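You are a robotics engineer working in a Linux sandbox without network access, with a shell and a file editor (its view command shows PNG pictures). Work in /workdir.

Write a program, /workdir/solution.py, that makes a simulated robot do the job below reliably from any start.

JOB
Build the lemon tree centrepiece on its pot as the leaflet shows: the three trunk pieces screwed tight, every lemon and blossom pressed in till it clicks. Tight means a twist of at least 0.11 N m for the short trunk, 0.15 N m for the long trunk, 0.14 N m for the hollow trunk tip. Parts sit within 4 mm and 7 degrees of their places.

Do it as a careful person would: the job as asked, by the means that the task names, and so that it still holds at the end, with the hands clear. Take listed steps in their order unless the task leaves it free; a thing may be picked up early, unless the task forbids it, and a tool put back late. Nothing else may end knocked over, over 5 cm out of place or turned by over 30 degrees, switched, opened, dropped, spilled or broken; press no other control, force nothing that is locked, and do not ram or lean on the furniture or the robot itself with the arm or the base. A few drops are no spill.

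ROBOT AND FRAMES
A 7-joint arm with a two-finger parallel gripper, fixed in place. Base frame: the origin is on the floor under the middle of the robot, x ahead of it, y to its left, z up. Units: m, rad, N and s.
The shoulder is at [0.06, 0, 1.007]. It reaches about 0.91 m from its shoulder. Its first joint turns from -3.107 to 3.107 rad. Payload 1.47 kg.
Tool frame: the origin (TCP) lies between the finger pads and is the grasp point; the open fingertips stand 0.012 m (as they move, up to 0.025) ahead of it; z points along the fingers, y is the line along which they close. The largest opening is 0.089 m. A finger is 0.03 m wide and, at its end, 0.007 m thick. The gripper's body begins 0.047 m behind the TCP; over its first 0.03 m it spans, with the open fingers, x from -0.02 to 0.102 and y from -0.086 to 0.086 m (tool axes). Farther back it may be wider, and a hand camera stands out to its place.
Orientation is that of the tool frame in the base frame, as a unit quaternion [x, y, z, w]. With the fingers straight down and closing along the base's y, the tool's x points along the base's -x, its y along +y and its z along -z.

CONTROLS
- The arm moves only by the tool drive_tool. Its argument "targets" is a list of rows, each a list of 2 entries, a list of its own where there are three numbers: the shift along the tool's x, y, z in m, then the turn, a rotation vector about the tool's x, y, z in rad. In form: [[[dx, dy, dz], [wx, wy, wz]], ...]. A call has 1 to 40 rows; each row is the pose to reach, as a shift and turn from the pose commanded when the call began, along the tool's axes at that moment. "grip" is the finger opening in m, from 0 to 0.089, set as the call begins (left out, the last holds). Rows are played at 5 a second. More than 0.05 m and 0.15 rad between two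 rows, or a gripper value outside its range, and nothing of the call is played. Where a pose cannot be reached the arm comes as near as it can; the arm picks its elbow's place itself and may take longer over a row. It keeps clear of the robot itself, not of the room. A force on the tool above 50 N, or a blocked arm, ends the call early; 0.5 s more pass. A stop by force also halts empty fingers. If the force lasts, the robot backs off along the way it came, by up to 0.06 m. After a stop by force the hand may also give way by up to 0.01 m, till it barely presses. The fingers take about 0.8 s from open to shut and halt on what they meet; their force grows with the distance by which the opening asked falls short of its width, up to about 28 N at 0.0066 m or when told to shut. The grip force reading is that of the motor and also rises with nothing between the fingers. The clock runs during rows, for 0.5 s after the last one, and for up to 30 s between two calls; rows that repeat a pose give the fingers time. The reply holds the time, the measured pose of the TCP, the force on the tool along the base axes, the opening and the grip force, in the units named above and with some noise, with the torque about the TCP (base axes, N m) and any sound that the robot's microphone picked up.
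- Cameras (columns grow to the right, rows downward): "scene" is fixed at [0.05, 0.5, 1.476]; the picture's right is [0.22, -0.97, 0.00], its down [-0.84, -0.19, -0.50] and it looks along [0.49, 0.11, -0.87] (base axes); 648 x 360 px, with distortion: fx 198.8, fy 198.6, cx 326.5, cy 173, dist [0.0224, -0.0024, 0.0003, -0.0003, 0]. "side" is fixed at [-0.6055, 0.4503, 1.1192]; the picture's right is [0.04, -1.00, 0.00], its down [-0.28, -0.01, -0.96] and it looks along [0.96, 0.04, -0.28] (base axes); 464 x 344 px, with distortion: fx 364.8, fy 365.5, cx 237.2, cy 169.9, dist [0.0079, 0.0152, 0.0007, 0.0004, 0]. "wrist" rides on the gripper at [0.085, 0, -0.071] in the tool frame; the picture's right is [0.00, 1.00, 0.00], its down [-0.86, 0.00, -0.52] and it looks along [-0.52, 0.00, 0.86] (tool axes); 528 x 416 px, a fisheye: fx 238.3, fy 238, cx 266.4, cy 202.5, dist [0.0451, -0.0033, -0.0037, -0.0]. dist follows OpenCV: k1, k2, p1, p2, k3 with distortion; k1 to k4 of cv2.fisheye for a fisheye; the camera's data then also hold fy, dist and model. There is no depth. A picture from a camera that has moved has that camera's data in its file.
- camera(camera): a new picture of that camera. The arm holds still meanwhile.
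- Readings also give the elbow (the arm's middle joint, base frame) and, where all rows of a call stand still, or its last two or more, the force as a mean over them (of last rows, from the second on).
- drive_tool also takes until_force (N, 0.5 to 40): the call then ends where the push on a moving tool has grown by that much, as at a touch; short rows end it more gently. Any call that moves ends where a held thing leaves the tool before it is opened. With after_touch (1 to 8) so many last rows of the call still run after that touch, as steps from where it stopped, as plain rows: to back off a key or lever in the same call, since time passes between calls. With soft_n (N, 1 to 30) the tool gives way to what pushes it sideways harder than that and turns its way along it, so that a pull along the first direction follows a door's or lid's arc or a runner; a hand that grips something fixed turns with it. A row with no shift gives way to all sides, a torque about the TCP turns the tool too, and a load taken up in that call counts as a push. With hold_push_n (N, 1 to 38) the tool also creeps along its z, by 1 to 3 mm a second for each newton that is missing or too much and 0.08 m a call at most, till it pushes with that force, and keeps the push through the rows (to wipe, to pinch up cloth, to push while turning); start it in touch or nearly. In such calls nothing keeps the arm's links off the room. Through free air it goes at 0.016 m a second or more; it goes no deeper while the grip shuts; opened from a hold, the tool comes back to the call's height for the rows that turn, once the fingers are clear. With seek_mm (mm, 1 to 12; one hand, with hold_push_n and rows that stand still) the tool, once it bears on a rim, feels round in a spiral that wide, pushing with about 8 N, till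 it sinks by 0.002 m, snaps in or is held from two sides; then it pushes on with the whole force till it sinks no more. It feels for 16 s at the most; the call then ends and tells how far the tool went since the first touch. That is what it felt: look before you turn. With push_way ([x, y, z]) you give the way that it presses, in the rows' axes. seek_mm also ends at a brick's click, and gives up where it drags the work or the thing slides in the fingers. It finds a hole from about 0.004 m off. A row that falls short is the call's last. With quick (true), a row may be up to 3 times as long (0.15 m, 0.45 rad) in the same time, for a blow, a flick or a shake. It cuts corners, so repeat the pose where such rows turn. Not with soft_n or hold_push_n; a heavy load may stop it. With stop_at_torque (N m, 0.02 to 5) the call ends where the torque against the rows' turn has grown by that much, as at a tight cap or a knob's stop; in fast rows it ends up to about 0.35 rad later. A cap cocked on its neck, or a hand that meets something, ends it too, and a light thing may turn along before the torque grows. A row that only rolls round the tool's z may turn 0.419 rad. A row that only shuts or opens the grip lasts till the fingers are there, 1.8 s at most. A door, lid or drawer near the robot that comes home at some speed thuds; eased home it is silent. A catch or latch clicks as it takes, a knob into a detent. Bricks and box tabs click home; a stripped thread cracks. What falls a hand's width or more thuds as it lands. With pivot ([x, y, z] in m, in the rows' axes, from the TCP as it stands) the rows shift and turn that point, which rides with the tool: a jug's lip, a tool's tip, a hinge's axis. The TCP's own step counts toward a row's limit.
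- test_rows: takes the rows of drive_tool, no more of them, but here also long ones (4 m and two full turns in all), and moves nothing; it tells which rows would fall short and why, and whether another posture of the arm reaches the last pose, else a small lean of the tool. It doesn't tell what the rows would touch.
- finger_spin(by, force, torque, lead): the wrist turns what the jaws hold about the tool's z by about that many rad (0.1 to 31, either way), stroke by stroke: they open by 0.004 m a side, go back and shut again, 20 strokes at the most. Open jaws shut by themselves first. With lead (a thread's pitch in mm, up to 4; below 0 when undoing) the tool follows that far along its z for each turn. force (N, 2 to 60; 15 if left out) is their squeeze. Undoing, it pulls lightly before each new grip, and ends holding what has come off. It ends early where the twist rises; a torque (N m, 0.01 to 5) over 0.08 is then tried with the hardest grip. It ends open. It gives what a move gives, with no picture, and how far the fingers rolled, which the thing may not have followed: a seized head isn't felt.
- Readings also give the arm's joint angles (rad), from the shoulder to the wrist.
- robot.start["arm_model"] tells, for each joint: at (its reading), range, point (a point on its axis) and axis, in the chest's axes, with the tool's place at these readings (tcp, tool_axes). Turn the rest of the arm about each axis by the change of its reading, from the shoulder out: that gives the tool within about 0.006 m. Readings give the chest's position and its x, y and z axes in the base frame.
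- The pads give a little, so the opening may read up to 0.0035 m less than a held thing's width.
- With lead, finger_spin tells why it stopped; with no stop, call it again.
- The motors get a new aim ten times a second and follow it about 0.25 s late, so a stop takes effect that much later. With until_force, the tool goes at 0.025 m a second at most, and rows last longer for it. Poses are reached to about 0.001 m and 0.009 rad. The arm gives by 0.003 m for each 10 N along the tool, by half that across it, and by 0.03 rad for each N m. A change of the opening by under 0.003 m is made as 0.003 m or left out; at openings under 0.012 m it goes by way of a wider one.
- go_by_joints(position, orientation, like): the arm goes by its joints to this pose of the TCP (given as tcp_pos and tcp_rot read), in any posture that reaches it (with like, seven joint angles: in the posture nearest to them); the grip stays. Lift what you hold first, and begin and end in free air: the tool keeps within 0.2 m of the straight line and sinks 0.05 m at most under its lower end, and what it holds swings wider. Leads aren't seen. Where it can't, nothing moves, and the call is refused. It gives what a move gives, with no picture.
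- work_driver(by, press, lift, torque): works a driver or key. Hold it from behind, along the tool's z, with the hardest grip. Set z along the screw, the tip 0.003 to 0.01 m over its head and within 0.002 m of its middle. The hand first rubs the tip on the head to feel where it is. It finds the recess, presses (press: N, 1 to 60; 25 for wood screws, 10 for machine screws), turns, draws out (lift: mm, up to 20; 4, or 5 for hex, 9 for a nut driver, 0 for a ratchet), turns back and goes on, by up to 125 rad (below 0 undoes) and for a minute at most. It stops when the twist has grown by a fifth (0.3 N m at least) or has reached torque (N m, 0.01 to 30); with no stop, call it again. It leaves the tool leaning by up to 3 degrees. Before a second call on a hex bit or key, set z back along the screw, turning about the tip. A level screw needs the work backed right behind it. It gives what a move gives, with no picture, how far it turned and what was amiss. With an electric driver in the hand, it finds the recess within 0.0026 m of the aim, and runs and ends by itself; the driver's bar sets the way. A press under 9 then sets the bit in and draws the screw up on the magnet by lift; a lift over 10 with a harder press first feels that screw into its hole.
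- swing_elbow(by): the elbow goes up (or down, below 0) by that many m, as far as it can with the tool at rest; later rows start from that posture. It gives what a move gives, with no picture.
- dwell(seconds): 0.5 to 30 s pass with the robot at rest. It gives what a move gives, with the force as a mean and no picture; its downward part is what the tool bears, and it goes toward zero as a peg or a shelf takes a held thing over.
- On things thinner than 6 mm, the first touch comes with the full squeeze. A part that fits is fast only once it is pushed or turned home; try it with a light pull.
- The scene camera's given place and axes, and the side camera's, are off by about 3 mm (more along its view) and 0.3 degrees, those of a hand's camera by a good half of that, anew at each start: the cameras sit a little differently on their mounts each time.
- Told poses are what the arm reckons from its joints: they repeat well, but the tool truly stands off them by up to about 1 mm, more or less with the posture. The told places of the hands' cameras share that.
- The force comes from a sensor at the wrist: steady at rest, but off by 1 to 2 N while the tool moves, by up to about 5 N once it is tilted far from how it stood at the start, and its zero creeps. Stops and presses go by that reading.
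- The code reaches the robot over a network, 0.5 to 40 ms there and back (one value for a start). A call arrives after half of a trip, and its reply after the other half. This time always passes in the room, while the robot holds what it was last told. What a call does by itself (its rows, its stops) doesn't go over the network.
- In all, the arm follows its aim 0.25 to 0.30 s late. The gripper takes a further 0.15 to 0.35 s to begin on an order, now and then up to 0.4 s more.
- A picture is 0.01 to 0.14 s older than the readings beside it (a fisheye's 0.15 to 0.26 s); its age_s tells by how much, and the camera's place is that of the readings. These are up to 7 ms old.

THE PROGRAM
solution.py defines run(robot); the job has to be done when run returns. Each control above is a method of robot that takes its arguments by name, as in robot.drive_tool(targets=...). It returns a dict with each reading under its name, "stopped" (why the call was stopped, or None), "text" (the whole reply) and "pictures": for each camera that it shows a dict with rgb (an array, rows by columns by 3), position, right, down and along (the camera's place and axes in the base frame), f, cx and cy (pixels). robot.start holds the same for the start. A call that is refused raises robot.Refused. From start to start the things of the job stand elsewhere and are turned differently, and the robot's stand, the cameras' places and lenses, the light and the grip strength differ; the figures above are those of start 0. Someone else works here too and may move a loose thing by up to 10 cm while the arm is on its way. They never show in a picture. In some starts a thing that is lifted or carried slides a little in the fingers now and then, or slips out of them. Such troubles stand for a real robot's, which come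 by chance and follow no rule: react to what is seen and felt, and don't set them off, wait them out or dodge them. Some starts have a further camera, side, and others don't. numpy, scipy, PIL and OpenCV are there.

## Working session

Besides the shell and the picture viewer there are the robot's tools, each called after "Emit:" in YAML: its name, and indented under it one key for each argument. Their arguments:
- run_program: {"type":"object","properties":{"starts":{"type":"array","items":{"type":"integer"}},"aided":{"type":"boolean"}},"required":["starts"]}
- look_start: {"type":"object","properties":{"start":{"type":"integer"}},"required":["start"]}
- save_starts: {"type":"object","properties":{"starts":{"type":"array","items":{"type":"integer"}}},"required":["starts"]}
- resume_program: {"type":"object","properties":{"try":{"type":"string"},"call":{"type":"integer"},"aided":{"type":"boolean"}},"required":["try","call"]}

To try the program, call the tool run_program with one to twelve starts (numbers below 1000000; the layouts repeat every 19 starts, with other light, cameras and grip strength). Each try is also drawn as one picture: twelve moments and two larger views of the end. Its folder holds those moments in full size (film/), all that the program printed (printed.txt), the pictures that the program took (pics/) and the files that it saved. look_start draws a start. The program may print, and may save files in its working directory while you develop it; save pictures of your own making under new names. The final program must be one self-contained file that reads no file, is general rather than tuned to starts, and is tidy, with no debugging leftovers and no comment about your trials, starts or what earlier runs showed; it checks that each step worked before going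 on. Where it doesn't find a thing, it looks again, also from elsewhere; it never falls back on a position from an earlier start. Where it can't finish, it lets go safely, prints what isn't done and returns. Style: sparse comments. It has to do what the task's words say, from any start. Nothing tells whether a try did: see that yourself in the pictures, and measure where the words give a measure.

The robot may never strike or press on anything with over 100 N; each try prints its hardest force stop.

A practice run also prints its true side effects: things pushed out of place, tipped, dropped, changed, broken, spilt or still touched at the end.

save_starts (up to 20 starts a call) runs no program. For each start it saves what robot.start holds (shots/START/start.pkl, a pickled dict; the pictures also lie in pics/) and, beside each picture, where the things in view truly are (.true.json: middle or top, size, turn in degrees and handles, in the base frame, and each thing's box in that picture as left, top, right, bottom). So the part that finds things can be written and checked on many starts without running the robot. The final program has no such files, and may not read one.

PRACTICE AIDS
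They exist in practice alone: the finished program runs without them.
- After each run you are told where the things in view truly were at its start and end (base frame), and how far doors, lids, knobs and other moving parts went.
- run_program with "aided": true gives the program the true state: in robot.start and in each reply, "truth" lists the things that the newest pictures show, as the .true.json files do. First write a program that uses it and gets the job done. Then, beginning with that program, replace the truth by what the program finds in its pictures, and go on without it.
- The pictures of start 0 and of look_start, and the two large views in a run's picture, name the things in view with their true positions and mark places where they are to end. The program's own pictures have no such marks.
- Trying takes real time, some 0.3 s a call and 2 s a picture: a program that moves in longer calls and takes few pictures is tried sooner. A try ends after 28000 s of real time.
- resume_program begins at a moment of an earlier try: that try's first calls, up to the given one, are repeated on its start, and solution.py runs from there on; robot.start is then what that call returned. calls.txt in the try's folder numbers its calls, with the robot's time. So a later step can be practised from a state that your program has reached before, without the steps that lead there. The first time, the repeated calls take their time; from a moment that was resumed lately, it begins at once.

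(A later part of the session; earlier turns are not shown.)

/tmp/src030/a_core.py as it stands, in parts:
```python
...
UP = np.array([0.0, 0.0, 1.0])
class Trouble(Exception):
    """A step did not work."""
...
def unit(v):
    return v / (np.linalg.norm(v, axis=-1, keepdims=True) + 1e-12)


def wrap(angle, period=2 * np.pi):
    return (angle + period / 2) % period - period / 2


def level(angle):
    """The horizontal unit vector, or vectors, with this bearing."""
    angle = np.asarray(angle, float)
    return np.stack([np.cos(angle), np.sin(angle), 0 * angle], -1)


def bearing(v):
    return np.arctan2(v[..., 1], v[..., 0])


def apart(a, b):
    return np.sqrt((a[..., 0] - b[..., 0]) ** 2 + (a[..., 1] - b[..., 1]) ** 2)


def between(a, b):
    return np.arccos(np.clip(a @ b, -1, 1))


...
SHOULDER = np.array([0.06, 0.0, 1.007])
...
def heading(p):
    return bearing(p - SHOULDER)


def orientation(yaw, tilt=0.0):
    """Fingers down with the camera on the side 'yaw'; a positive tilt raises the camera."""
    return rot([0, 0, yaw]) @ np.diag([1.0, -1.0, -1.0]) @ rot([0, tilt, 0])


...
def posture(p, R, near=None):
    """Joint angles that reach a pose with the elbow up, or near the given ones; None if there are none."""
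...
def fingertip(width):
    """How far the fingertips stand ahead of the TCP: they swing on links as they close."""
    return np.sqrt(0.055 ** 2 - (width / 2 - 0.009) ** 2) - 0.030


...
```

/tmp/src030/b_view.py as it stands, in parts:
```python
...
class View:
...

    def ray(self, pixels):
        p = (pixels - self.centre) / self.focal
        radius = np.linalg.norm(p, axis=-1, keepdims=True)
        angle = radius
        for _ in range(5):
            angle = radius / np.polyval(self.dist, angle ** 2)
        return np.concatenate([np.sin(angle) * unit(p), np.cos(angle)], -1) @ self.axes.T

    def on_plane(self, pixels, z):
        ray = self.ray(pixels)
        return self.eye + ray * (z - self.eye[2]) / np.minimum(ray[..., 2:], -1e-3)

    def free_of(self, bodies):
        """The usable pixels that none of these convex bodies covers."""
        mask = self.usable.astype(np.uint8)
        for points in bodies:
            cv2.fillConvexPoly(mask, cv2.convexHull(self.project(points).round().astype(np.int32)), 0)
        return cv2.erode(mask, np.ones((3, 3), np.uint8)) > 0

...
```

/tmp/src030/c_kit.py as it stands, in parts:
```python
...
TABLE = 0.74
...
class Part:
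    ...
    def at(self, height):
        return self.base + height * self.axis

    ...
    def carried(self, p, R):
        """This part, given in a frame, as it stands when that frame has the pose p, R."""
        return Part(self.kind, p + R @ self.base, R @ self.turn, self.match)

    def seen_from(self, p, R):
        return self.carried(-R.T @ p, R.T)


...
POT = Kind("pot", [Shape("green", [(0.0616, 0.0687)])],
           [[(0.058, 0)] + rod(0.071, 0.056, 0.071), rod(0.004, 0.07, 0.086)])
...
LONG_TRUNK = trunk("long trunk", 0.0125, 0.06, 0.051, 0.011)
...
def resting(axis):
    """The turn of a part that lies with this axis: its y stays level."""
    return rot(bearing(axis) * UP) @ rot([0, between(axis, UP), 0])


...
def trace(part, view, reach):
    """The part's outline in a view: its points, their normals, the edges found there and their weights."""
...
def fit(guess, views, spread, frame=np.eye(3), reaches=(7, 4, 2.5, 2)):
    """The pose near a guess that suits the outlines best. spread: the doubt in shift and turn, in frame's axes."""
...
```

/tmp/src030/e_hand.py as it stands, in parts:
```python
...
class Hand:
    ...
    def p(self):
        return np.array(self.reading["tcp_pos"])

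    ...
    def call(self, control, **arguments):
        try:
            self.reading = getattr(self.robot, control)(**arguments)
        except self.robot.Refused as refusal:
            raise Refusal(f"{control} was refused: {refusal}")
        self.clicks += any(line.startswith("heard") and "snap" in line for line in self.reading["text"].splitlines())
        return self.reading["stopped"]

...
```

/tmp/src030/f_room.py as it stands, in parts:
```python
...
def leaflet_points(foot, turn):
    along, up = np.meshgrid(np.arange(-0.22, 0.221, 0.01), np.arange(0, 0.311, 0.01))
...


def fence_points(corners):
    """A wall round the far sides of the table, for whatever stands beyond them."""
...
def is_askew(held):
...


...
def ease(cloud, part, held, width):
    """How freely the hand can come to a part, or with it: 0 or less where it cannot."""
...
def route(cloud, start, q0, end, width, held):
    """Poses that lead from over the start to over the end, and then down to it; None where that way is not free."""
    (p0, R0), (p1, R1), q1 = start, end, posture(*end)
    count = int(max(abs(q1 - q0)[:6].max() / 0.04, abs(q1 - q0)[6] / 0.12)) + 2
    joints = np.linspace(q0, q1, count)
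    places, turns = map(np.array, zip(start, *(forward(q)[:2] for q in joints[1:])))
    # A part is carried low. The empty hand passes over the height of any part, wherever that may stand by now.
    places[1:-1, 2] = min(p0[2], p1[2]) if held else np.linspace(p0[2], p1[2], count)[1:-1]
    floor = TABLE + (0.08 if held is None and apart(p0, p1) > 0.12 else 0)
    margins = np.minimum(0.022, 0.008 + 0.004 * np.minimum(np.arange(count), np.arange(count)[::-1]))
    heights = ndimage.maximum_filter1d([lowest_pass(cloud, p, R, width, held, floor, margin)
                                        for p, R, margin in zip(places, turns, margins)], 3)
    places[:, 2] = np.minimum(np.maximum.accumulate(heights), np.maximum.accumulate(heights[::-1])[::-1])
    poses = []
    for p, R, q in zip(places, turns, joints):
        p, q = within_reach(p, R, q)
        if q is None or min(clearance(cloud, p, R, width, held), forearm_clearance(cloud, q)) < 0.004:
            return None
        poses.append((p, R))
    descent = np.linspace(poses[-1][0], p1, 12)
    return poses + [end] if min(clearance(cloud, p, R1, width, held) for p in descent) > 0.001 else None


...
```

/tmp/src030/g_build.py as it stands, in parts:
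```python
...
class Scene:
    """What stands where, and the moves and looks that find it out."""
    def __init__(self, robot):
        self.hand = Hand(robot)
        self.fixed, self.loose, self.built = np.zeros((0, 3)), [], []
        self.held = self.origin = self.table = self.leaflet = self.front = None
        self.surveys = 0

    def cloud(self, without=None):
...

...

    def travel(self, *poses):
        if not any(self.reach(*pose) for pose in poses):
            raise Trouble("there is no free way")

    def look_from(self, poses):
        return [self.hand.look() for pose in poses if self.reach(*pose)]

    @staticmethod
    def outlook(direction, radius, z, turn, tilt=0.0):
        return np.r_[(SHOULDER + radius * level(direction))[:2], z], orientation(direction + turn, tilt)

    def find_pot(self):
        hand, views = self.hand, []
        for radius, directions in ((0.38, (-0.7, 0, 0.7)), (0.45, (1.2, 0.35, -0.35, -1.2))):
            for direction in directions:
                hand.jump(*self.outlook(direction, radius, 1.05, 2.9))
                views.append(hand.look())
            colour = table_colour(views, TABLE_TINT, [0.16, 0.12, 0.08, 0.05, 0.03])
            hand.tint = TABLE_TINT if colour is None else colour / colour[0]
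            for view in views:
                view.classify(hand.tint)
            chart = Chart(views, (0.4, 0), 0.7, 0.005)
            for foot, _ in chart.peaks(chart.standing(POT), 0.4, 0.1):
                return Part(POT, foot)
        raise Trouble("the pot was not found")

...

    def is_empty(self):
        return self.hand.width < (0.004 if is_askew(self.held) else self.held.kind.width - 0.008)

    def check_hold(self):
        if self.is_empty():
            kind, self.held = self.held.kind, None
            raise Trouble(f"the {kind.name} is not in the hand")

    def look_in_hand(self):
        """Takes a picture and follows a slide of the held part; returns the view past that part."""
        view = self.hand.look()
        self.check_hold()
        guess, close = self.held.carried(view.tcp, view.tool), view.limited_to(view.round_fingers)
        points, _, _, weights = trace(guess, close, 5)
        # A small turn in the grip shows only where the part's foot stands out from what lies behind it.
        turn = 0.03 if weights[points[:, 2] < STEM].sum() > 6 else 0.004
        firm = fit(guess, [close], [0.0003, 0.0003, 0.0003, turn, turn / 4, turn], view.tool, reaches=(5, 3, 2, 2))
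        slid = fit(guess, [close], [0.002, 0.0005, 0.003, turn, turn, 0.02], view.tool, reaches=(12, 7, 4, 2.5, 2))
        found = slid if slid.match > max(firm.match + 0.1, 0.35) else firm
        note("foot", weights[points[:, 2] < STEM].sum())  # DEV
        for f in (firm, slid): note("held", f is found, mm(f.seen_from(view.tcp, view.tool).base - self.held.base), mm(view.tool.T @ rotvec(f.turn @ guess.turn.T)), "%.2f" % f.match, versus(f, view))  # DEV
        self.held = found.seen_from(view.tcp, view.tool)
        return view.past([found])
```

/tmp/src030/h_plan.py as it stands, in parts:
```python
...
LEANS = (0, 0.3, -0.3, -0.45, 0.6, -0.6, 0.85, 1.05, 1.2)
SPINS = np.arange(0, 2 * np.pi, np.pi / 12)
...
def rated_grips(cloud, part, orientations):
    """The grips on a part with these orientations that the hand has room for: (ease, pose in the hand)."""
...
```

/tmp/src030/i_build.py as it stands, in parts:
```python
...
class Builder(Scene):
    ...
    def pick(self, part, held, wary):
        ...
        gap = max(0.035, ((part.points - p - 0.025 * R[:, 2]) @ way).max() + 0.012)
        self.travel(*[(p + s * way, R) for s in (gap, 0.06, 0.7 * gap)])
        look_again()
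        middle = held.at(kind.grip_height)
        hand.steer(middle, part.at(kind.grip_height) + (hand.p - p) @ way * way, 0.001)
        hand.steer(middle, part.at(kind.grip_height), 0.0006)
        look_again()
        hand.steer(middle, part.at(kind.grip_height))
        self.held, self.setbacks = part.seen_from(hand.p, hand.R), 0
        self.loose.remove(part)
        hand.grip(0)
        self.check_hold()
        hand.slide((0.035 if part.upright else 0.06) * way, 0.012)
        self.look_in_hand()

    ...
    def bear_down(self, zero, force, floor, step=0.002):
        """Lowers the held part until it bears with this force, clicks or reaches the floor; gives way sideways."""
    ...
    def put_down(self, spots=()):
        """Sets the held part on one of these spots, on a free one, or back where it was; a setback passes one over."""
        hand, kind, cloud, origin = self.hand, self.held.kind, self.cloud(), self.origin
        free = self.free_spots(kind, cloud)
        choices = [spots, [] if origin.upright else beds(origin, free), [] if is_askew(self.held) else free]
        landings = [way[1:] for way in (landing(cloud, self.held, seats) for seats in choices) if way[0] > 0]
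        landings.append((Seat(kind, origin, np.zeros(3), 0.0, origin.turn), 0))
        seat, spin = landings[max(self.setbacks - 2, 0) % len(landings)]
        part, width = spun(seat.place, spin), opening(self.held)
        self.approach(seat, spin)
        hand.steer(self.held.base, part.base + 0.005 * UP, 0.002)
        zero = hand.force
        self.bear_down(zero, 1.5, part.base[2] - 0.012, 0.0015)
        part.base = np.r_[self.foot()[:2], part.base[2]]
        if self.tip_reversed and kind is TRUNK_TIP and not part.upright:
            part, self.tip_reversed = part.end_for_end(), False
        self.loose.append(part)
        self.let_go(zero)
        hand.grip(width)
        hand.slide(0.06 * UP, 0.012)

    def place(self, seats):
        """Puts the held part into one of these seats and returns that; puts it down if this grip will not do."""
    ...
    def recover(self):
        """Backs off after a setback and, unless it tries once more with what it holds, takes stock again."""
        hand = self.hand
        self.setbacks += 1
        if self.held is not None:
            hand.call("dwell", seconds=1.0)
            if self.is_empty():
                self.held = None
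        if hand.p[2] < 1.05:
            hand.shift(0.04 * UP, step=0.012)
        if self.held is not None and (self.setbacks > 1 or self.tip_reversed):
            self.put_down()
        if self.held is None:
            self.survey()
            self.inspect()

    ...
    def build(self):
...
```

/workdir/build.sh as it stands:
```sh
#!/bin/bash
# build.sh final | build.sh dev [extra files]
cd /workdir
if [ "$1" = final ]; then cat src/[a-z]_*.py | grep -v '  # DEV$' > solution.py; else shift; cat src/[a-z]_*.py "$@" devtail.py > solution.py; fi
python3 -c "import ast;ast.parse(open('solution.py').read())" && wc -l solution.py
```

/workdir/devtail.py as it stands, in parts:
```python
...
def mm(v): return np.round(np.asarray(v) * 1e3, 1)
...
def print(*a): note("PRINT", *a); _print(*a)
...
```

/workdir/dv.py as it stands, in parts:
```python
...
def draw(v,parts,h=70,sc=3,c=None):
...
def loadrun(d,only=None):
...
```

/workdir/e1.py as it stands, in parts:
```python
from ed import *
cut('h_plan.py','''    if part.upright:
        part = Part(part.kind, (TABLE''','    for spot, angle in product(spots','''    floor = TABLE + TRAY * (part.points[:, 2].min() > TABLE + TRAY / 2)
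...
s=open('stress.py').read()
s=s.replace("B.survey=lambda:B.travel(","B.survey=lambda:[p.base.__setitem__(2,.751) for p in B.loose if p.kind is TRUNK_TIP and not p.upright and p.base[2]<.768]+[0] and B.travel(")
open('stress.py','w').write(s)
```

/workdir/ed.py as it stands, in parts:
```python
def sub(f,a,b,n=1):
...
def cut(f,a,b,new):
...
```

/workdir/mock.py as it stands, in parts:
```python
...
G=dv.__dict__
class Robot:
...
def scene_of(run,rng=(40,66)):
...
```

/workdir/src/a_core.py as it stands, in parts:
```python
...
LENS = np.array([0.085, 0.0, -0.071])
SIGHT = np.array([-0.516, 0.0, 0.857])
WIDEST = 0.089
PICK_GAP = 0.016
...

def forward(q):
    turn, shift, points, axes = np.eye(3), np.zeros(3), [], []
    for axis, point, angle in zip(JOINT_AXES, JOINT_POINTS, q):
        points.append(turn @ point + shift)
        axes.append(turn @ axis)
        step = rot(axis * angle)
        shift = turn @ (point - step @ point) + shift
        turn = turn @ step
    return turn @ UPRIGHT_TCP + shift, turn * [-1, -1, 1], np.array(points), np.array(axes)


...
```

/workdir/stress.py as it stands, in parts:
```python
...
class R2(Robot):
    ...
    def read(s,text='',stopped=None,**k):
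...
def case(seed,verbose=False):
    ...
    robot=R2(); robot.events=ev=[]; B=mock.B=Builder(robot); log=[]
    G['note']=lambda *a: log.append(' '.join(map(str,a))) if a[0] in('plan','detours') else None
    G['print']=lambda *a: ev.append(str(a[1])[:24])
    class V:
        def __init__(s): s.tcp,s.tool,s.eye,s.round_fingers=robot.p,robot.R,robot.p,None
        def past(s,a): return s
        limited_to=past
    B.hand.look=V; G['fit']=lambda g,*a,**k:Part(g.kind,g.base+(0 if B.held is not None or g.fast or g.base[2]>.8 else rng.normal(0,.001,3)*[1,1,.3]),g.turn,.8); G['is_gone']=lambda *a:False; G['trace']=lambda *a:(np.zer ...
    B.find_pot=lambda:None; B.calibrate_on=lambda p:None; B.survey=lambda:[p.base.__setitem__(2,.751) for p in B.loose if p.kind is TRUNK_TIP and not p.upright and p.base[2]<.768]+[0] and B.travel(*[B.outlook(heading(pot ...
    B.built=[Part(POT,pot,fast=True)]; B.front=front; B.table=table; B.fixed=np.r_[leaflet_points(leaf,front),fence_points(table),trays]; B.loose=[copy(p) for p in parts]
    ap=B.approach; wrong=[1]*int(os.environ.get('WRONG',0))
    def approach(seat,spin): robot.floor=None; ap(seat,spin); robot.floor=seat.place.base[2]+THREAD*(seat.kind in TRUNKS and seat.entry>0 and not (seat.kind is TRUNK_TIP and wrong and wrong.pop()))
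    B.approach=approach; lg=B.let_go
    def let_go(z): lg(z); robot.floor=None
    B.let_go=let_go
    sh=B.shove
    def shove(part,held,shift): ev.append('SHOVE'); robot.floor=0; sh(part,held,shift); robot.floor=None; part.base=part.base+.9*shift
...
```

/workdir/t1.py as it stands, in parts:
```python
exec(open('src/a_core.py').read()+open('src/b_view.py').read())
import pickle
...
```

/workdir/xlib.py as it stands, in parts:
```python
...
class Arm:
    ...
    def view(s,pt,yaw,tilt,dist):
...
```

```bash
cd /workdir; grep -h -o " w -\?0\.0[01][0-9]* " runs/030_start*/log.txt runs/026*/log.txt | sort | uniq -c | sort -k3,3g | head -40; grep -h -o " w -\?0\.0 " runs/030_start*/log.txt | sort | uniq -c; for s in 94 96; do echo == $s; grep -n "PRINT\|found trunk tip\|shove" runs/030_start$s/log.txt | tail -22 | cut -c1-170; done
```

```text
      1  w 0.0015 
      2  w 0.0073 
     32  w 0.0076 
      8  w 0.0103 
      4  w 0.0108 
   1863  w 0.0 
== 94
232:#243 found trunk tip [ 0.6745 -0.0301  0.739 ] 0.74 
781:#730 PRINT Setback: CHAOS drop
818:#778 found trunk tip [ 0.6739 -0.03    0.7383] 0.79 
1171:#1095 PRINT Setback: CHAOS drop
1197:#1133 found trunk tip [0.6556 0.0292 0.751 ] 0.74 [ 0.2179 -0.976  -0.0049]
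1205:#1145 PRINT Setback: no trunk tip can be reached
1232:#1183 found trunk tip [0.656  0.029  0.7503] 0.74 [ 0.2122 -0.9772 -0.0105]
1240:#1195 PRINT Setback: no trunk tip can be reached
1267:#1233 found trunk tip [0.6557 0.0292 0.7498] 0.78 [ 0.2168 -0.9759 -0.0248]
1275:#1245 PRINT Setback: no trunk tip can be reached
1302:#1283 found trunk tip [0.6557 0.0293 0.7491] 0.75 [ 0.2128 -0.9769  0.0209]
1310:#1295 PRINT Setback: no trunk tip can be reached
1337:#1333 found trunk tip [0.6559 0.0292 0.7497] 0.73 [ 0.2133 -0.977   0.0069]
1345:#1345 PRINT Setback: no trunk tip can be reached
1372:#1383 found trunk tip [0.6558 0.0293 0.7502] 0.79 [ 0.2172 -0.9761 -0.0095]
1380:#1395 PRINT Setback: no trunk tip can be reached
1407:#1433 found trunk tip [0.6559 0.0289 0.7486] 0.74 [ 0.209  -0.9777  0.0184]
1415:#1445 PRINT Setback: no trunk tip can be reached
1442:#1483 found trunk tip [0.6563 0.0291 0.7499] 0.72 [ 0.2014 -0.9794 -0.0134]
1450:#1495 PRINT Setback: no trunk tip can be reached
1472:#1495 PRINT Stopped: no trunk tip can be reached
1478:#1500 PRINT Not done: lemon, lemon, lemon, trunk tip, leafy lemon
== 96
757:#766 PRINT Setback: the lemon is not where it was
795:#809 found trunk tip [0.3956 0.3573 0.7512] 0.57 [-0.3018  0.9534 -0.0029]
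889:#911 found trunk tip [0.3955 0.3576 0.75  ] 0.71 [-0.309   0.9506  0.0283]
1438:#1386 PRINT Setback: no trunk tip can be reached
1465:#1424 found trunk tip [0.3959 0.3576 0.7495] 0.74 [-0.3207  0.9466  0.0339]
1473:#1436 PRINT Setback: no trunk tip can be reached
1500:#1474 found trunk tip [0.3957 0.3576 0.7502] 0.73 [-0.3068  0.9515  0.0231]
1508:#1486 PRINT Setback: no trunk tip can be reached
1535:#1524 found trunk tip [0.3956 0.3576 0.7498] 0.74 [-0.3043  0.9524  0.0202]
1543:#1536 PRINT Setback: no trunk tip can be reached
1570:#1574 found trunk tip [0.3957 0.3578 0.7499] 0.74 [-0.31    0.9505  0.0204]
1578:#1586 PRINT Setback: no trunk tip can be reached
1605:#1624 found trunk tip [0.3952 0.3575 0.7505] 0.74 [-0.2989  0.9543  0.0033]
1613:#1636 PRINT Setback: no trunk tip can be reached
1640:#1674 found trunk tip [0.3958 0.3575 0.7496] 0.74 [-0.3091  0.9506  0.0281]
1648:#1686 PRINT Setback: no trunk tip can be reached
1675:#1724 found trunk tip [0.3956 0.3575 0.7499] 0.73 [-0.3088  0.9508  0.0243]
1683:#1736 PRINT Setback: no trunk tip can be reached
1710:#1774 found trunk tip [0.3955 0.3581 0.7494] 0.75 [-0.3007  0.9528  0.0414]
1718:#1786 PRINT Setback: no trunk tip can be reached
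1740:#1786 PRINT Stopped: no trunk tip can be reached
1746:#1791 PRINT Not done: lemon, lemon, lemon, trunk tip, leafy lemon
```

```bash
cd /workdir; python3 - <<'E'
from ed import *
sub('g_build.py','''    def is_empty(self):
        return self.hand.width < (0.004 if is_askew(self.held) else self.held.kind.width - 0.008)

    def check_hold(self):
        if self.is_empty():
''','''    def check_hold(self):
        if self.hand.width < 0.002:
''')
sub('g_build.py','''        points, _, _, weights = trace(guess, close, 5)
''','''        if view.width < guess.kind.width - 0.008 and not is_askew(self.held):
            # The part has slipped, and the fingers have caught a thinner piece of it.
            drops = [Part(guess.kind, guess.at(-drop), guess.turn) for drop in np.arange(-0.03, 0.07, 0.006)]
            guess = max((fit(g, [close], [0.003, 0.001, 0.003, 0.03, 0.03, 0.03], view.tool) for g in drops),
                        key=lambda part: part.match)
        points, _, _, weights = trace(guess, close, 5)
''')
sub('i_build.py','''        if self.held is not None:
            hand.call("dwell", seconds=1.0)
            if self.is_empty():
                self.held = None
        if hand.p[2] < 1.05:
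''','''        if self.held is not None:
            with suppress(Trouble):
                self.look_in_hand()
        if hand.p[2] < 1.05:
''')
E
grep -n is_empty src/*.py x_*.py mock.py stress.py; grep -n "w 0.0076\|PRINT\|camera\|held" runs/030_start97/log.txt | sed -n 1,60p | cut -c1-200; cat dv.py | head -50
```

```text
75:#96 held True [0.  0.1 0.1] [-1.4  1.3 -0.5] 0.57 | true-me [ 1.  -0.7  1.7] tilt 0/0.1
76:#96 held False [-0.2  0.1  0.7] [-1.8 14.   0.1] 0.58 | true-me [ 1.7 -0.7  2.3] tilt 0/0.8
80:#100 held True [ 0.1 -0.   0.1] [ 1.   1.2 -0.2] 0.54 | true-me [ 1.3 -0.3  2.6] tilt 0/0.3
81:#100 held False [-0.1  0.   0.5] [ 0.2 14.2 -0. ] 0.55 | true-me [ 1.9 -0.3  3.1] tilt 0/0.9
86:#104 held True [ 0. -0.  0.] [ 0.2  1.3 -0.2] 0.58 | true-me [ 1.4 -0.6  2.5] tilt 0/0.1
87:#104 held False [-0.1  0.   0.3] [-1.1 11.6  0.4] 0.57 | true-me [ 1.9 -0.6  2.8] tilt 0/0.6
158:#174 held True [-0.2 -0.  -0.2] [-0.8  0.1  0.2] 0.33 | true-me [ 0.9 -0.1  2.8] tilt 0/0.0
159:#174 held False [-0.2 -0.1 -0.4] [0.2 0.6 1.9] 0.37 | true-me [ 0.9 -0.1  2.6] tilt 0/0.0
163:#178 held True [-0.1 -0.1 -0. ] [ 1.3 -0.   0.5] 0.41 | true-me [0.8 0.3 2.3] tilt 0/0.2
164:#178 held False [-0.2 -0.1 -0.1] [ 1.6 -1.2  1.3] 0.42 | true-me [0.8 0.3 2.2] tilt 0/0.1
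168:#182 held True [-0. -0. -0.] [ 0.7 -0.1  0.6] 0.41 | true-me [0.5 0.3 2.9] tilt 0/0.1
169:#182 held False [-0.1 -0.1 -0.1] [ 1.1 -1.1  1.4] 0.42 | true-me [0.5 0.3 2.8] tilt 0/0.1
219:#233 held True [0.2 0.6 0.1] [-8.8  2.6 -1.2] 0.58 | true-me [ 0.6 -0.6  2. ] tilt 0/0.5
220:#233 held False [0.  0.6 0.7] [-7.3 15.5 -0.6] 0.58 | true-me [ 0.7 -1.4  2.6] tilt 0/1.0
226:#238 PRINT Setback: CHAOS drop
228:#241   > drive t422 [ 205.1  353.9 1047.6] F [ 0.   0.  -0.8] Tz 0.01 w 0.0076  
229:#242   > drive t423 [ 175.4  362.3 1049.8] F [-0.1  0.  -0.6] Tz 0.02 w 0.0076  
230:#243   > go_by t424 [ 175.8  362.  1049.9] F [-0.3 -0.2 -0.5] Tz 0.02 w 0.0076  
231:#246   > drive t427 [ 347.9  247.8 1049.7] F [-0.3 -0.1 -0.7] Tz 0.02 w 0.0076  
232:#247   > go_by t428 [ 347.4  248.3 1050.6] F [-0.3 -0.2 -0.7] Tz 0.02 w 0.0076  
233:#250   > drive t431 [ 434.5   60.2 1051. ] F [-0.1  0.3 -0.9] Tz 0.0 w 0.0076  
234:#251   > go_by t432 [ 434.9   62.  1049.5] F [-0.3  0.1 -0.6] Tz 0.02 w 0.0076  
235:#254   > drive t436 [ 411.3 -145.  1049.7] F [-0.3  0.3 -0.8] Tz 0.02 w 0.0076  
236:#255   > go_by t437 [ 411.6 -143.5 1049.6] F [-0.3 -0.3 -0.6] Tz 0.03 w 0.0076  
237:#258   > drive t440 [ 284.6 -306.7 1050. ] F [-0.3  0.  -0.8] Tz 0.01 w 0.0076  
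238:#259   > go_by t441 [ 284.5 -306.5 1049.8] F [-0.2  0.  -0.5] Tz 0.02 w 0.0076  
239:#262   > drive t447 [ 526.4 -346.  1070.1] F [-0.4 -0.3 -0.9] Tz 0.02 w 0.0076  
240:#263   > go_by t448 [ 525.9 -346.3 1069.6] F [-0.4 -0.2 -0.7] Tz 0.04 w 0.0076  
241:#266   > drive t451 [ 636.2  -62.1 1069.2] F [-0.4 -0.1 -0.5] Tz 0.04 w 0.0076  
242:#267   > go_by t452 [ 637.1  -62.4 1070. ] F [-0.2 -0.2 -0.5] Tz 0.04 w 0.0076  
243:#270   > drive t456 [ 587.6  242.5 1071. ] F [-0.2 -0.2 -0.5] Tz 0.02 w 0.0076  
244:#271   > go_by t457 [ 586.7  243.2 1069.7] F [-0.2 -0.1 -0.5] Tz 0.02 w 0.0076  
245:#274   > drive t460 [ 390.7  474.6 1070.3] F [ 0.   0.  -0.9] Tz 0.04 w 0.0076  
246:#275   > go_by t461 [ 391.8  475.5 1070.1] F [-0.1  0.2 -0.8] Tz 0.01 w 0.0076  
249:#278   > drive t473 [446.4 410.7 870.5] F [-0.3 -0.1 -0.8] Tz 0.04 w 0.0076  
250:#279   > go_by t474 [448.2 410.9 870.2] F [-0.2  0.3 -0.8] Tz 0.03 w 0.0076  
251:#280   > drive t474 [447.4 410.3 859.3] F [-0.2  0.1 -0.5] Tz 0.03 w 0.0076  
252:#283   > drive t480 [448.  410.3 858.5] F [-0.2  0.2 -0.8] Tz 0.03 w 0.0076  
253:#284   > go_by t481 [448.2 411.  858.4] F [-0.3 -0.2 -0.7] Tz 0.02 w 0.0076  
254:#287   > drive t486 [447.7 410.  858.6] F [-0.5 -0.1 -0.8] Tz 0.04 w 0.0076  
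255:#288   > go_by t488 [447.5 410.5 858.4] F [-0.5  0.3 -0.9] Tz 0.03 w 0.0076  
257:#291   > drive t504 [334.1 410.7 862.9] F [-0.2  0.  -0.7] Tz 0.03 w 0.0076  
258:#292   > go_by t506 [334.6 411.  862.5] F [-0.6  0.  -0.8] Tz 0.02 w 0.0076  
259:#295   > drive t511 [334.4 410.9 862.7] F [-0.2  0.6 -0.8] Tz 0.02 w 0.0076  
260:#296   > go_by t512 [333.9 411.2 862.5] F [-0.6  0.4 -0.6] Tz 0.02 w 0.0076  
261:#299   > drive t518 [333.1 411.4 862.7] F [-0.5  0.2 -0.7] Tz 0.03 w 0.0076  
262:#300   > go_by t519 [334.  410.8 861.9] F [-0.4  0.2 -0.6] Tz 0.02 w 0.0076  
265:#303 PRINT Setback: the hand was stopped on its way
266:#304   > drive t532 [551.2 -47.8 967.6] F [-0.4  0.2 -0.2] Tz 0.02 w 0.0 stopped in row 3: the held thing left the tool; the commanded pose is  ['stops so far: 1, the hardest at 52 N', 'stopped in
349:#389 PRINT Setback: the large wreath is not where it was
448:#494 PRINT Setback: the large wreath is not where it was
566:#623 PRINT Setback: the large wreath is not where it was
651:#710 PRINT Setback: the large wreath is not where it was
750:#815 PRINT Setback: the large wreath is not where it was
846:#918 PRINT Setback: the large wreath is not where it was
931:#1005 PRINT Setback: the large wreath is not where it was
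962:#1005 PRINT Stopped: the large wreath is not where it was
968:#1010 PRINT Not done: long trunk, lemon, lemon, lemon, lemon, lemon, lemon, lemon, blossom, blossom, blossom, blossom, small wreath, trunk tip, leafy lemon
import glob,pickle
note=print
exec(''.join(open(f).read() for f in sorted(glob.glob('/workdir/src/[a-z]_*.py'))))
np.set_printoptions(precision=4,suppress=True,linewidth=200)
from vw import sheet
from truth import truth
M0=np.r_[LENS,rotvec(np.array([[0,1,0],[-SIGHT[2],0,SIGHT[0]],SIGHT]).T)]
def load(path,mount=M0,tint=None):
    L=pickle.load(open(path,'rb'))
    V=[View(l[1],np.array(l[2]),Rotation.from_quat(l[3]).as_matrix(),l[4],mount,TABLE_TINT) for l in L]
    if tint is None:
        c=table_colour(V[:3],TABLE_TINT,[.16,.12,.08,.05,.03]); tint=c/c[0]
    for v,l in zip(V,L): v.classify(tint); v.tag=l[0]; v.truth=l[5] if len(l)>5 else None
    return V,tint
def paint(v):
    o=np.zeros_like(v.rgb)
    for k,c in (('yellow',(0,255,255)),('green',(0,200,0)),('white',(255,255,255)),('brown',(0,0,255)),('table',(110,80,60))): o+=v.maps[k][...,None]/255.*c
    o=np.clip(o,0,255); o[~v.usable]*=.3; return o.astype(np.uint8)
def bgr(v,g=.7): return (255*(v.rgb[...,::-1]/255)**g).astype(np.uint8).copy()
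def tri(vs,px):
    A=np.zeros((3,3));b=np.zeros(3)
    for v,p in zip(vs,px):
        d=v.ray(np.array(p,float)); M=np.eye(3)-np.outer(d,d); A+=M; b+=M@v.eye
    X=np.linalg.solve(A,b); return X,[(v.project(X)-p).round(1) for v,p in zip(vs,px)]
def draw(v,parts,h=70,sc=3,c=None):
    if c is None: c=v.project(parts[0].at(parts[0].kind.height/2))
    x,y=np.clip(c,h,[528-h,416-h]).astype(int); im=cv2.resize(bgr(v)[y-h:y+h,x-h:x+h],None,fx=sc,fy=sc,interpolation=cv2.INTER_CUBIC)
    for p in parts:
        P,N,E,W=trace(p,v,2)
        for q,e,w in zip(v.project(p.base+P@p.turn.T),E,W):
            f=lambda q:tuple((((q-[x-h,y-h]+.5)*sc-.5)*16).round().astype(int).tolist())
            cv2.circle(im,f(q),14,(255,0,0) if w>.4 else (0,0,255),-1,cv2.LINE_AA,4)
    return im
import json,os
def loadrun(d,only=None):
    if not os.path.isdir(d): d=glob.glob('/workdir/runs/*'+d)[-1]
    meta=pickle.load(open(d+'/meta.pkl','rb'))
    files=sorted(glob.glob(d+'/pics/*_wrist.png'),key=lambda f:int(os.path.basename(f).split('_')[0]))[-len(meta):]
    F=dict(zip([m[0] for m in meta],files)); V={}
    for n,p,R,w,mount,tint,tr in meta:
        if only is not None and not only[0]<=n<=only[1]: continue
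        pic=json.load(open(F[n][:-4]+'.json')); pic['rgb']=cv2.imread(F[n])[...,::-1]
        v=View(pic,p,R,w,meta[-1][4],meta[-1][5]); v.n=n; v.truth=tr; v.width=w; V[n]=v
    return V

KINDS={k.name:k for k in KIT+[POT]} 
def found(d,n):
    import re
    if not os.path.isdir(d): d=glob.glob('/workdir/runs/*'+d)[-1]
    out=[]
```

```bash
cd /workdir; sed -i 's/if view.width < guess/if self.hand.width < guess/' src/g_build.py; cat > t6.py <<'E'
from dv import *
import dv
dv.mm=lambda v:np.round(np.asarray(v)*1e3,1); dv.versus=lambda *a:''
V=loadrun('030_start97',(230,290))
print(list(V))
v0=V[233]
T=[t for t in v0.truth if t['name']=='long trunk'][0]
held=Part(LONG_TRUNK,np.array(T['centre'])-.053*UP).seen_from(v0.tcp,v0.tool)
ims=[]
for n in [k for k in V if k>238][::3]:
    v=V[n]
    S=Scene.__new__(Scene); S.held=held
    class H: width=v.width; look=staticmethod(lambda:v)
    S.hand=H
    S.look_in_hand(); p=S.held.carried(v.tcp,v.tool)
    t=[t for t in v.truth if t['name']=='long trunk']
    print(n,dv.mm(S.held.base-held.base),S.held.match,t and (dv.mm(t[0]['centre']-p.at(.053)),t[0]['tilt'],np.degrees(between(p.axis,UP))))
    ims.append(draw(v,[p],90,2))
cv2.imwrite('v/a.png',np.hstack(ims))
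E
python3 t6.py | grep -v "^foot\|^held"
```

```text
[233, 245, 249, 253, 257, 261, 265, 269, 273, 277, 282, 286, 290]
245 [-2.4 -0.8 41.9] 0.23000188 (array([-1. , -0.4,  7.9]), 20, np.float64(1.496927060330724))
257 [-8.6  1.1 14.9] 0.16820358 (array([ -3.6,   3.8, -18.8]), 20, np.float64(2.4403322611959593))
269 [-4.4  1.3 45.3] 0.20740378 (array([-0.2,  0.4, 12. ]), 3, np.float64(17.319092270841164))
282 [-1.6  0.2 54.5] 0.1730679 (array([ 0.1,  1. , 20.4]), 20, np.float64(1.2738589030136176))
```

View /workdir/v/a.png

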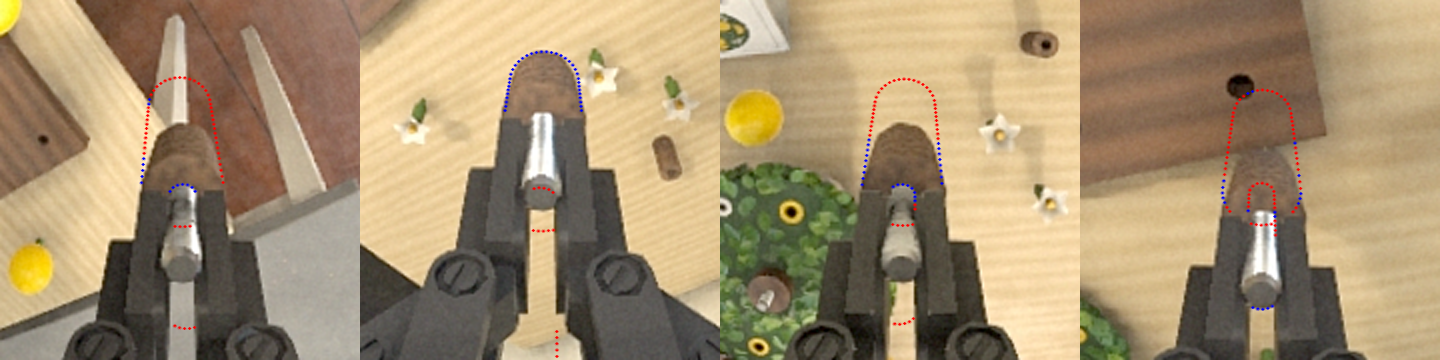

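```bash
cd /workdir; python3 - <<'E'
from ed import *
cut('g_build.py','''        if self.hand.width < guess.kind.width''','''        points, _, _, weights = trace''','')
cut('g_build.py','''    def check_hold(self):''','''    def look_in_hand''','''    def check_hold(self):
        held, kind = self.held, self.held.kind
        if self.hand.width < 0.002:
            self.held = None
            raise Trouble(f"the {kind.name} is not in the hand")
        if self.hand.width < kind.width - 0.008 and not (is_askew(held) or self.dangling):
            # The fingers have caught a thinner piece of it; it may hang by its very top.
            self.held, self.dangling = Part(kind, held.at(kind.grip_height - kind.height), held.turn), True
            raise Trouble(f"the {kind.name} has slipped")

''')
sub('g_build.py','''        self.surveys = 0
''','''        self.surveys, self.dangling = 0, False
''')
sub('i_build.py','''            with suppress(Trouble):
                self.look_in_hand()
        if hand.p[2] < 1.05:
''','''            hand.call("dwell", seconds=1.0)
            with suppress(Trouble):
                self.check_hold()
        if hand.p[2] < 1.05:
''')
sub('i_build.py','''(self.setbacks > 1 or self.tip_reversed):''','''(self.setbacks > 1 or self.tip_reversed or self.dangling):''')
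sub('i_build.py','''        self.held, self.setbacks = part.seen_from(hand.p, hand.R), 0
''','''        self.held, self.setbacks, self.dangling = part.seen_from(hand.p, hand.R), 0, False
''')
sub('i_build.py','''        self.bear_down(zero, 1.5, part.base[2] - 0.012, 0.0015)
''','''        self.bear_down(zero, 1.5, part.base[2] - (0.055 if self.dangling else 0.012), 0.0015)
''')
E
cat > t7.py <<'E'
from mock import *
import mock
def stage(run,k,base,axis):
    pot,leaf,front,table,trays,parts=scene_of(run)
    robot=Robot(); B=mock.B=Builder(robot); G['note']=lambda *a:None
    B.built=[Part(POT,pot,fast=True)]; B.front=front; B.table=table; B.fixed=np.r_[leaflet_points(leaf,front),fence_points(table),trays]; B.loose=[copy(p) for p in parts]
    B.find_pot=lambda:None; B.calibrate_on=lambda p:None; B.survey=lambda:None
    class Done(Exception): pass
    out={}
    def fake(seats):
        kind=seats[0].kind
        ps=sorted((p for p in B.loose if p.kind is kind),key=lambda p:apart(p.base,SHOULDER)); part=ps[min(len(seats),len(ps))-1]
        if len(B.built)-1<k:
            seat=max(seats,key=lambda s:apart(s.place.base,SHOULDER)); seats.remove(seat); B.loose.remove(part); p=seat.place; p.fast=True; B.built.append(p); return p
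        part.base,part.turn=np.array(base),resting(unit(np.array(axis))); out.update(part=part,seats=seats); raise Done
    B.mount=fake
    try: B.build()
    except Done: pass
    return B,out['part'],out['seats']
CASES=[('030_start94',12,[0.6563,0.0291,0.751],[0.2014,-0.9794,0]),('030_start96',12,[0.3955,0.3581,0.751],[-0.3007,0.9528,0])]
if __name__=='__main__':
  for c in CASES:
    B,part,seats=stage(*c); cloud=B.cloud(part); pot=B.built[0].base
    print(c[0],'dist to pot',apart(part.middle,pot),'az',wrap(bearing(part.middle-pot)-heading(pot)),'gap',cdist(part.points,cloud).min(), [(p.kind.name,round(apart(p.base,part.middle),3)) for p in B.loose if p is not part])
    o=[orientation(bearing(part.axis)+spin,tilt) for spin in SPINS for tilt in LEANS]
    print('grips',len(rated_grips(cloud,part,o)))
    low = cloud[(apart(cloud, part.middle) < 0.2) & (cloud[:, 2] < part.points[:, 2].max())]
    for L in (.05,.08,.11):
      for shift in L*level(SPINS):
        end=part.middle+shift
        fr=min(cdist(part.points[::3] + share * shift, low).min(initial=1.0) for share in (0.4, 0.7, 1))
        if fr<.002: continue
        behind = part.middle + (((part.points - part.middle) @ unit(shift)).min() - 0.022) * unit(shift); ok=[]
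        for tilt,yaw in product(LEANS,SPINS):
            R=orientation(bearing(shift)+yaw,tilt); p = behind - (fingertip(0) - 0.008) * R[:, 2]
            p[2] = max(p[2], TABLE + 0.005 + 0.015 * abs(R[2, 0]) - fingertip(0) * R[2, 2]); held = part.seen_from(p, R)
            if ease(np.r_[cloud, part.points], part, held, 0) > 0 and all(ease(cloud, held.carried(p + share * shift, R), held, 0) > 0 for share in (0.25, 0.5, 0.75, 1)): ok.append((tilt,round(np.degrees(wrap(yaw)))))
        if ok: print(L,'dir rel radial %.0f'%np.degrees(wrap(bearing(shift)-bearing(part.middle-pot))),'free %.3f room %.3f'%(fr,apart(cloud,end).min()),ok[:12])
E
time python3 t7.py
```

```text
030_start94 dist to pot 0.09670079900996602 az -0.057756175239203955 gap 0.021201838356363946 [('lemon', np.float64(0.377)), ('lemon', np.float64(0.304)), ('lemon', np.float64(0.541)), ('leafy lemon', np.float64(0.366))]
grips 0
030_start96 dist to pot 0.07741440791492098 az 2.696296115430476 gap 0.00537543845230995 [('lemon', np.float64(0.387)), ('lemon', np.float64(0.287)), ('lemon', np.float64(0.471)), ('leafy lemon', np.float64(0.361))]
grips 0
real	0m38.933s
user	0m38.052s
sys	0m0.476s
```

```bash
cd /workdir; ./build.sh final; awk 'length>120{print FILENAME":"FNR": "length": "$0}' solution.py; grep -n "note\|traceback\|mm(\|versus" solution.py; python3 - <<'E'
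import ast,re,collections
s=open('/workdir/solution.py').read(); t=ast.parse(s)
names=collections.Counter(re.findall(r'[A-Za-z_]\w*',s))
print([n for n,c in names.items() if c==1 and any((isinstance(x,(ast.FunctionDef,ast.ClassDef)) and x.name==n) or (isinstance(x,ast.Name) and x.id==n) or (isinstance(x,ast.arg) and x.arg==n) for x in ast.walk(t))])
for f in ast.walk(t):
    if isinstance(f,ast.FunctionDef):
        st={x.id for x in ast.walk(f) if isinstance(x,ast.Name) and isinstance(x.ctx,ast.Store)}|{a.arg for a in f.args.args}
        ld={x.id for x in ast.walk(f) if isinstance(x,ast.Name) and isinstance(x.ctx,ast.Load)}
        u=st-ld-{'_','self'}
        if u: print(f.name,u)
E
(NEAR=0 timeout 250 python3 stress.py 0 12 > /tmp/s1.txt 2>&1 &) ; timeout 250 python3 mock.py 021_start43; sleep 100; cat /tmp/s1.txt | cut -c1-160
```

```text
1752 solution.py
solution.py:694: 122:             if part.match > least and all(apart(part.middle, p.middle) > max(1.5 * part.kind.radius, 0.03) for p in kept):
solution.py:811: 123:         track = list(zip(np.stack([np.interp(marks, arc, c) for c in places.T], -1), Slerp(arc, turns)(marks).as_matrix()))
solution.py:1002: 123:             hub = np.r_[(SHOULDER + radius * level(heading(p)))[:2], z], orientation(heading(p) - np.clip(q[6], -2.7, 2.7))
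solution.py:1293: 122:             for first, held in rated_grips(cloud, part, orientations)[:1 if part.upright and not part.kind.period else 6]:
['SIGHT', 'on_plane', 'callable', 'enumerate', 'getattr', 'R0', 'staticmethod', 'super', 'run']
route {'R0'}
021_start43 ok calls 622 looks 141 37s le1.49/0.15* sh1.31/-0.00 la1.38/0.00 lo1.52/-0.00 le1.48/-0.00 le1.40/0.15 le1.39/0.15 le1.17/0.15 bl0.65/0.30 bl0.64/0.30 bl0.52/0.30 bl1.51/0.15* bl0.49/0.30 sm1.37/0.00 tr1.18/-0.15 le1.43/0.15 le1.42/-0.00 le1.20/-0.00 le1.50/0.15
0 21 k15 ok lemon r0.42 rel-0.7 gap1.000 tree0.330 az-1.1 tan1.2 19s [] ['0.60', '-0.90'] ['there is no free way', 'short@[ 0.2 -0.6  0.   2.5 -0.6  0.8 -2.1]',
1 27 k8 ok bloss r0.61 rel-0.5 gap0.018 tree0.425 az1.3 tan0.7 9s [] ['1.05'] []
2 32 k15 ok lemon r0.57 rel-0.4 gap1.000 tree0.302 az-1.5 tan1.5 3s [] ['1.20'] []
3 38 k14 ok lemon r0.58 rel2.4 gap1.000 tree0.209 az-1.4 tan1.0 8s [] ['0.75'] []
4 39 k13 ok lemon r0.75 rel-0.7 gap0.055 tree0.351 az-1.9 tan1.5 2s [] ['1.57'] []
5 41 k12 ok trunk r0.39 rel2.4 gap1.000 tree0.338 az0.8 tan0.9 10s [] ['-0.75'] []
6 42 k8 ok bloss r0.48 rel2.3 gap0.023 tree0.098 az0.5 tan1.5 16s ["('lay',)"] ['0.60', '0.60'] []
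7 43 k16 ok leafy r0.68 rel0.9 gap0.053 tree0.227 az-1.9 tan0.0 4s [] ['-1.57'] ['short@[ 0.2 -0.   0.   2.1 -0.1  0.3  0.1]']
8 44 k13 ok lemon r0.81 rel2.3 gap0.026 tree0.466 az-2.0 tan1.4 2s [] ['0.75'] []
9 46 k7 ok bloss r0.58 rel-1.3 gap0.031 tree0.522 az1.1 tan0.2 8s [] ['0.90'] []
10 47 k14 ok lemon r0.76 rel2.6 gap0.057 tree0.501 az-1.7 tan1.3 5s [] ['1.20'] []
11 48 k3 ok lemon r0.56 rel-0.2 gap0.008 tree0.096 az-2.0 tan1.2 19s ["('lay',)"] ['0.75', '0.75'] []
```

```bash
cd /workdir; python3 - <<'E'
from ed import *
sub('a_core.py','''SIGHT = np.array([-0.516, 0.0, 0.857])
''','''SIGHT = np.array([-0.516, 0.0, 0.857])  # DEV
''')
sub('b_view.py','''    def on_plane(self, pixels, z):
        ray = self.ray(pixels)
        return self.eye + ray * (z - self.eye[2]) / np.minimum(ray[..., 2:], -1e-3)

''','')
cut('b_view.py','''    def ray(self, pixels):''','''    def free_of''','')
sub('d_chart.py','''            if part.match > least and all(apart(part.middle, p.middle) > max(1.5 * part.kind.radius, 0.03) for p in kept):
''','''            gap = max(1.5 * part.kind.radius, 0.03)
            if part.match > least and all(apart(part.middle, p.middle) > gap for p in kept):
''')
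sub('e_hand.py','''        track = list(zip(np.stack([np.interp(marks, arc, c) for c in places.T], -1), Slerp(arc, turns)(marks).as_matrix()))
''','''        places = np.stack([np.interp(marks, arc, c) for c in places.T], -1)
        track = list(zip(places, Slerp(arc, turns)(marks).as_matrix()))
''')
sub('f_room.py','''            hub = np.r_[(SHOULDER + radius * level(heading(p)))[:2], z], orientation(heading(p) - np.clip(q[6], -2.7, 2.7))
''','''            hub = outlook(heading(p), radius, z, -np.clip(q[6], -2.7, 2.7))
''')
sub('f_room.py','''    (p0, R0), (p1, R1), q1 = start, end, posture(*end)
''','''    (p0, _), (p1, R1), q1 = start, end, posture(*end)
''')
cut('g_build.py','''    @staticmethod
    def outlook''','''    def find_pot''','')
sub('a_core.py','''def forward(q):''','''def outlook(direction, radius, z, turn, tilt=0.0):
    """A pose at this bearing and distance from the shoulder, turned so far from facing outward."""
    return np.r_[(SHOULDER + radius * level(direction))[:2], z], orientation(direction + turn, tilt)


def forward(q):''')
sub('h_plan.py','''            for first, held in rated_grips(cloud, part, orientations)[:1 if part.upright and not part.kind.period else 6]:
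''','''            count = 1 if part.upright and not part.kind.period else 6
            for first, held in rated_grips(cloud, part, orientations)[:count]:
''')
E
sed -i 's/self\.outlook(/outlook(/g' src/*.py; sed -i 's/B\.outlook(/outlook(/g' stress.py; grep -n "\.outlook\|\.ray(" src/*.py x_chaos3.py mock.py ev.py devtail.py; ./build.sh final; awk 'length>120{print FILENAME":"FNR": "length": "$0}' solution.py; timeout 250 python3 mock.py 021_start43
cp -r src /tmp/src031
```

```text
1743 solution.py
021_start43 ok calls 622 looks 141 40s le1.49/0.15* sh1.31/-0.00 la1.38/0.00 lo1.52/-0.00 le1.48/-0.00 le1.40/0.15 le1.39/0.15 le1.17/0.15 bl0.65/0.30 bl0.64/0.30 bl0.52/0.30 bl1.51/0.15* bl0.49/0.30 sm1.37/0.00 tr1.18/-0.15 le1.43/0.15 le1.42/-0.00 le1.20/-0.00 le1.50/0.15
```

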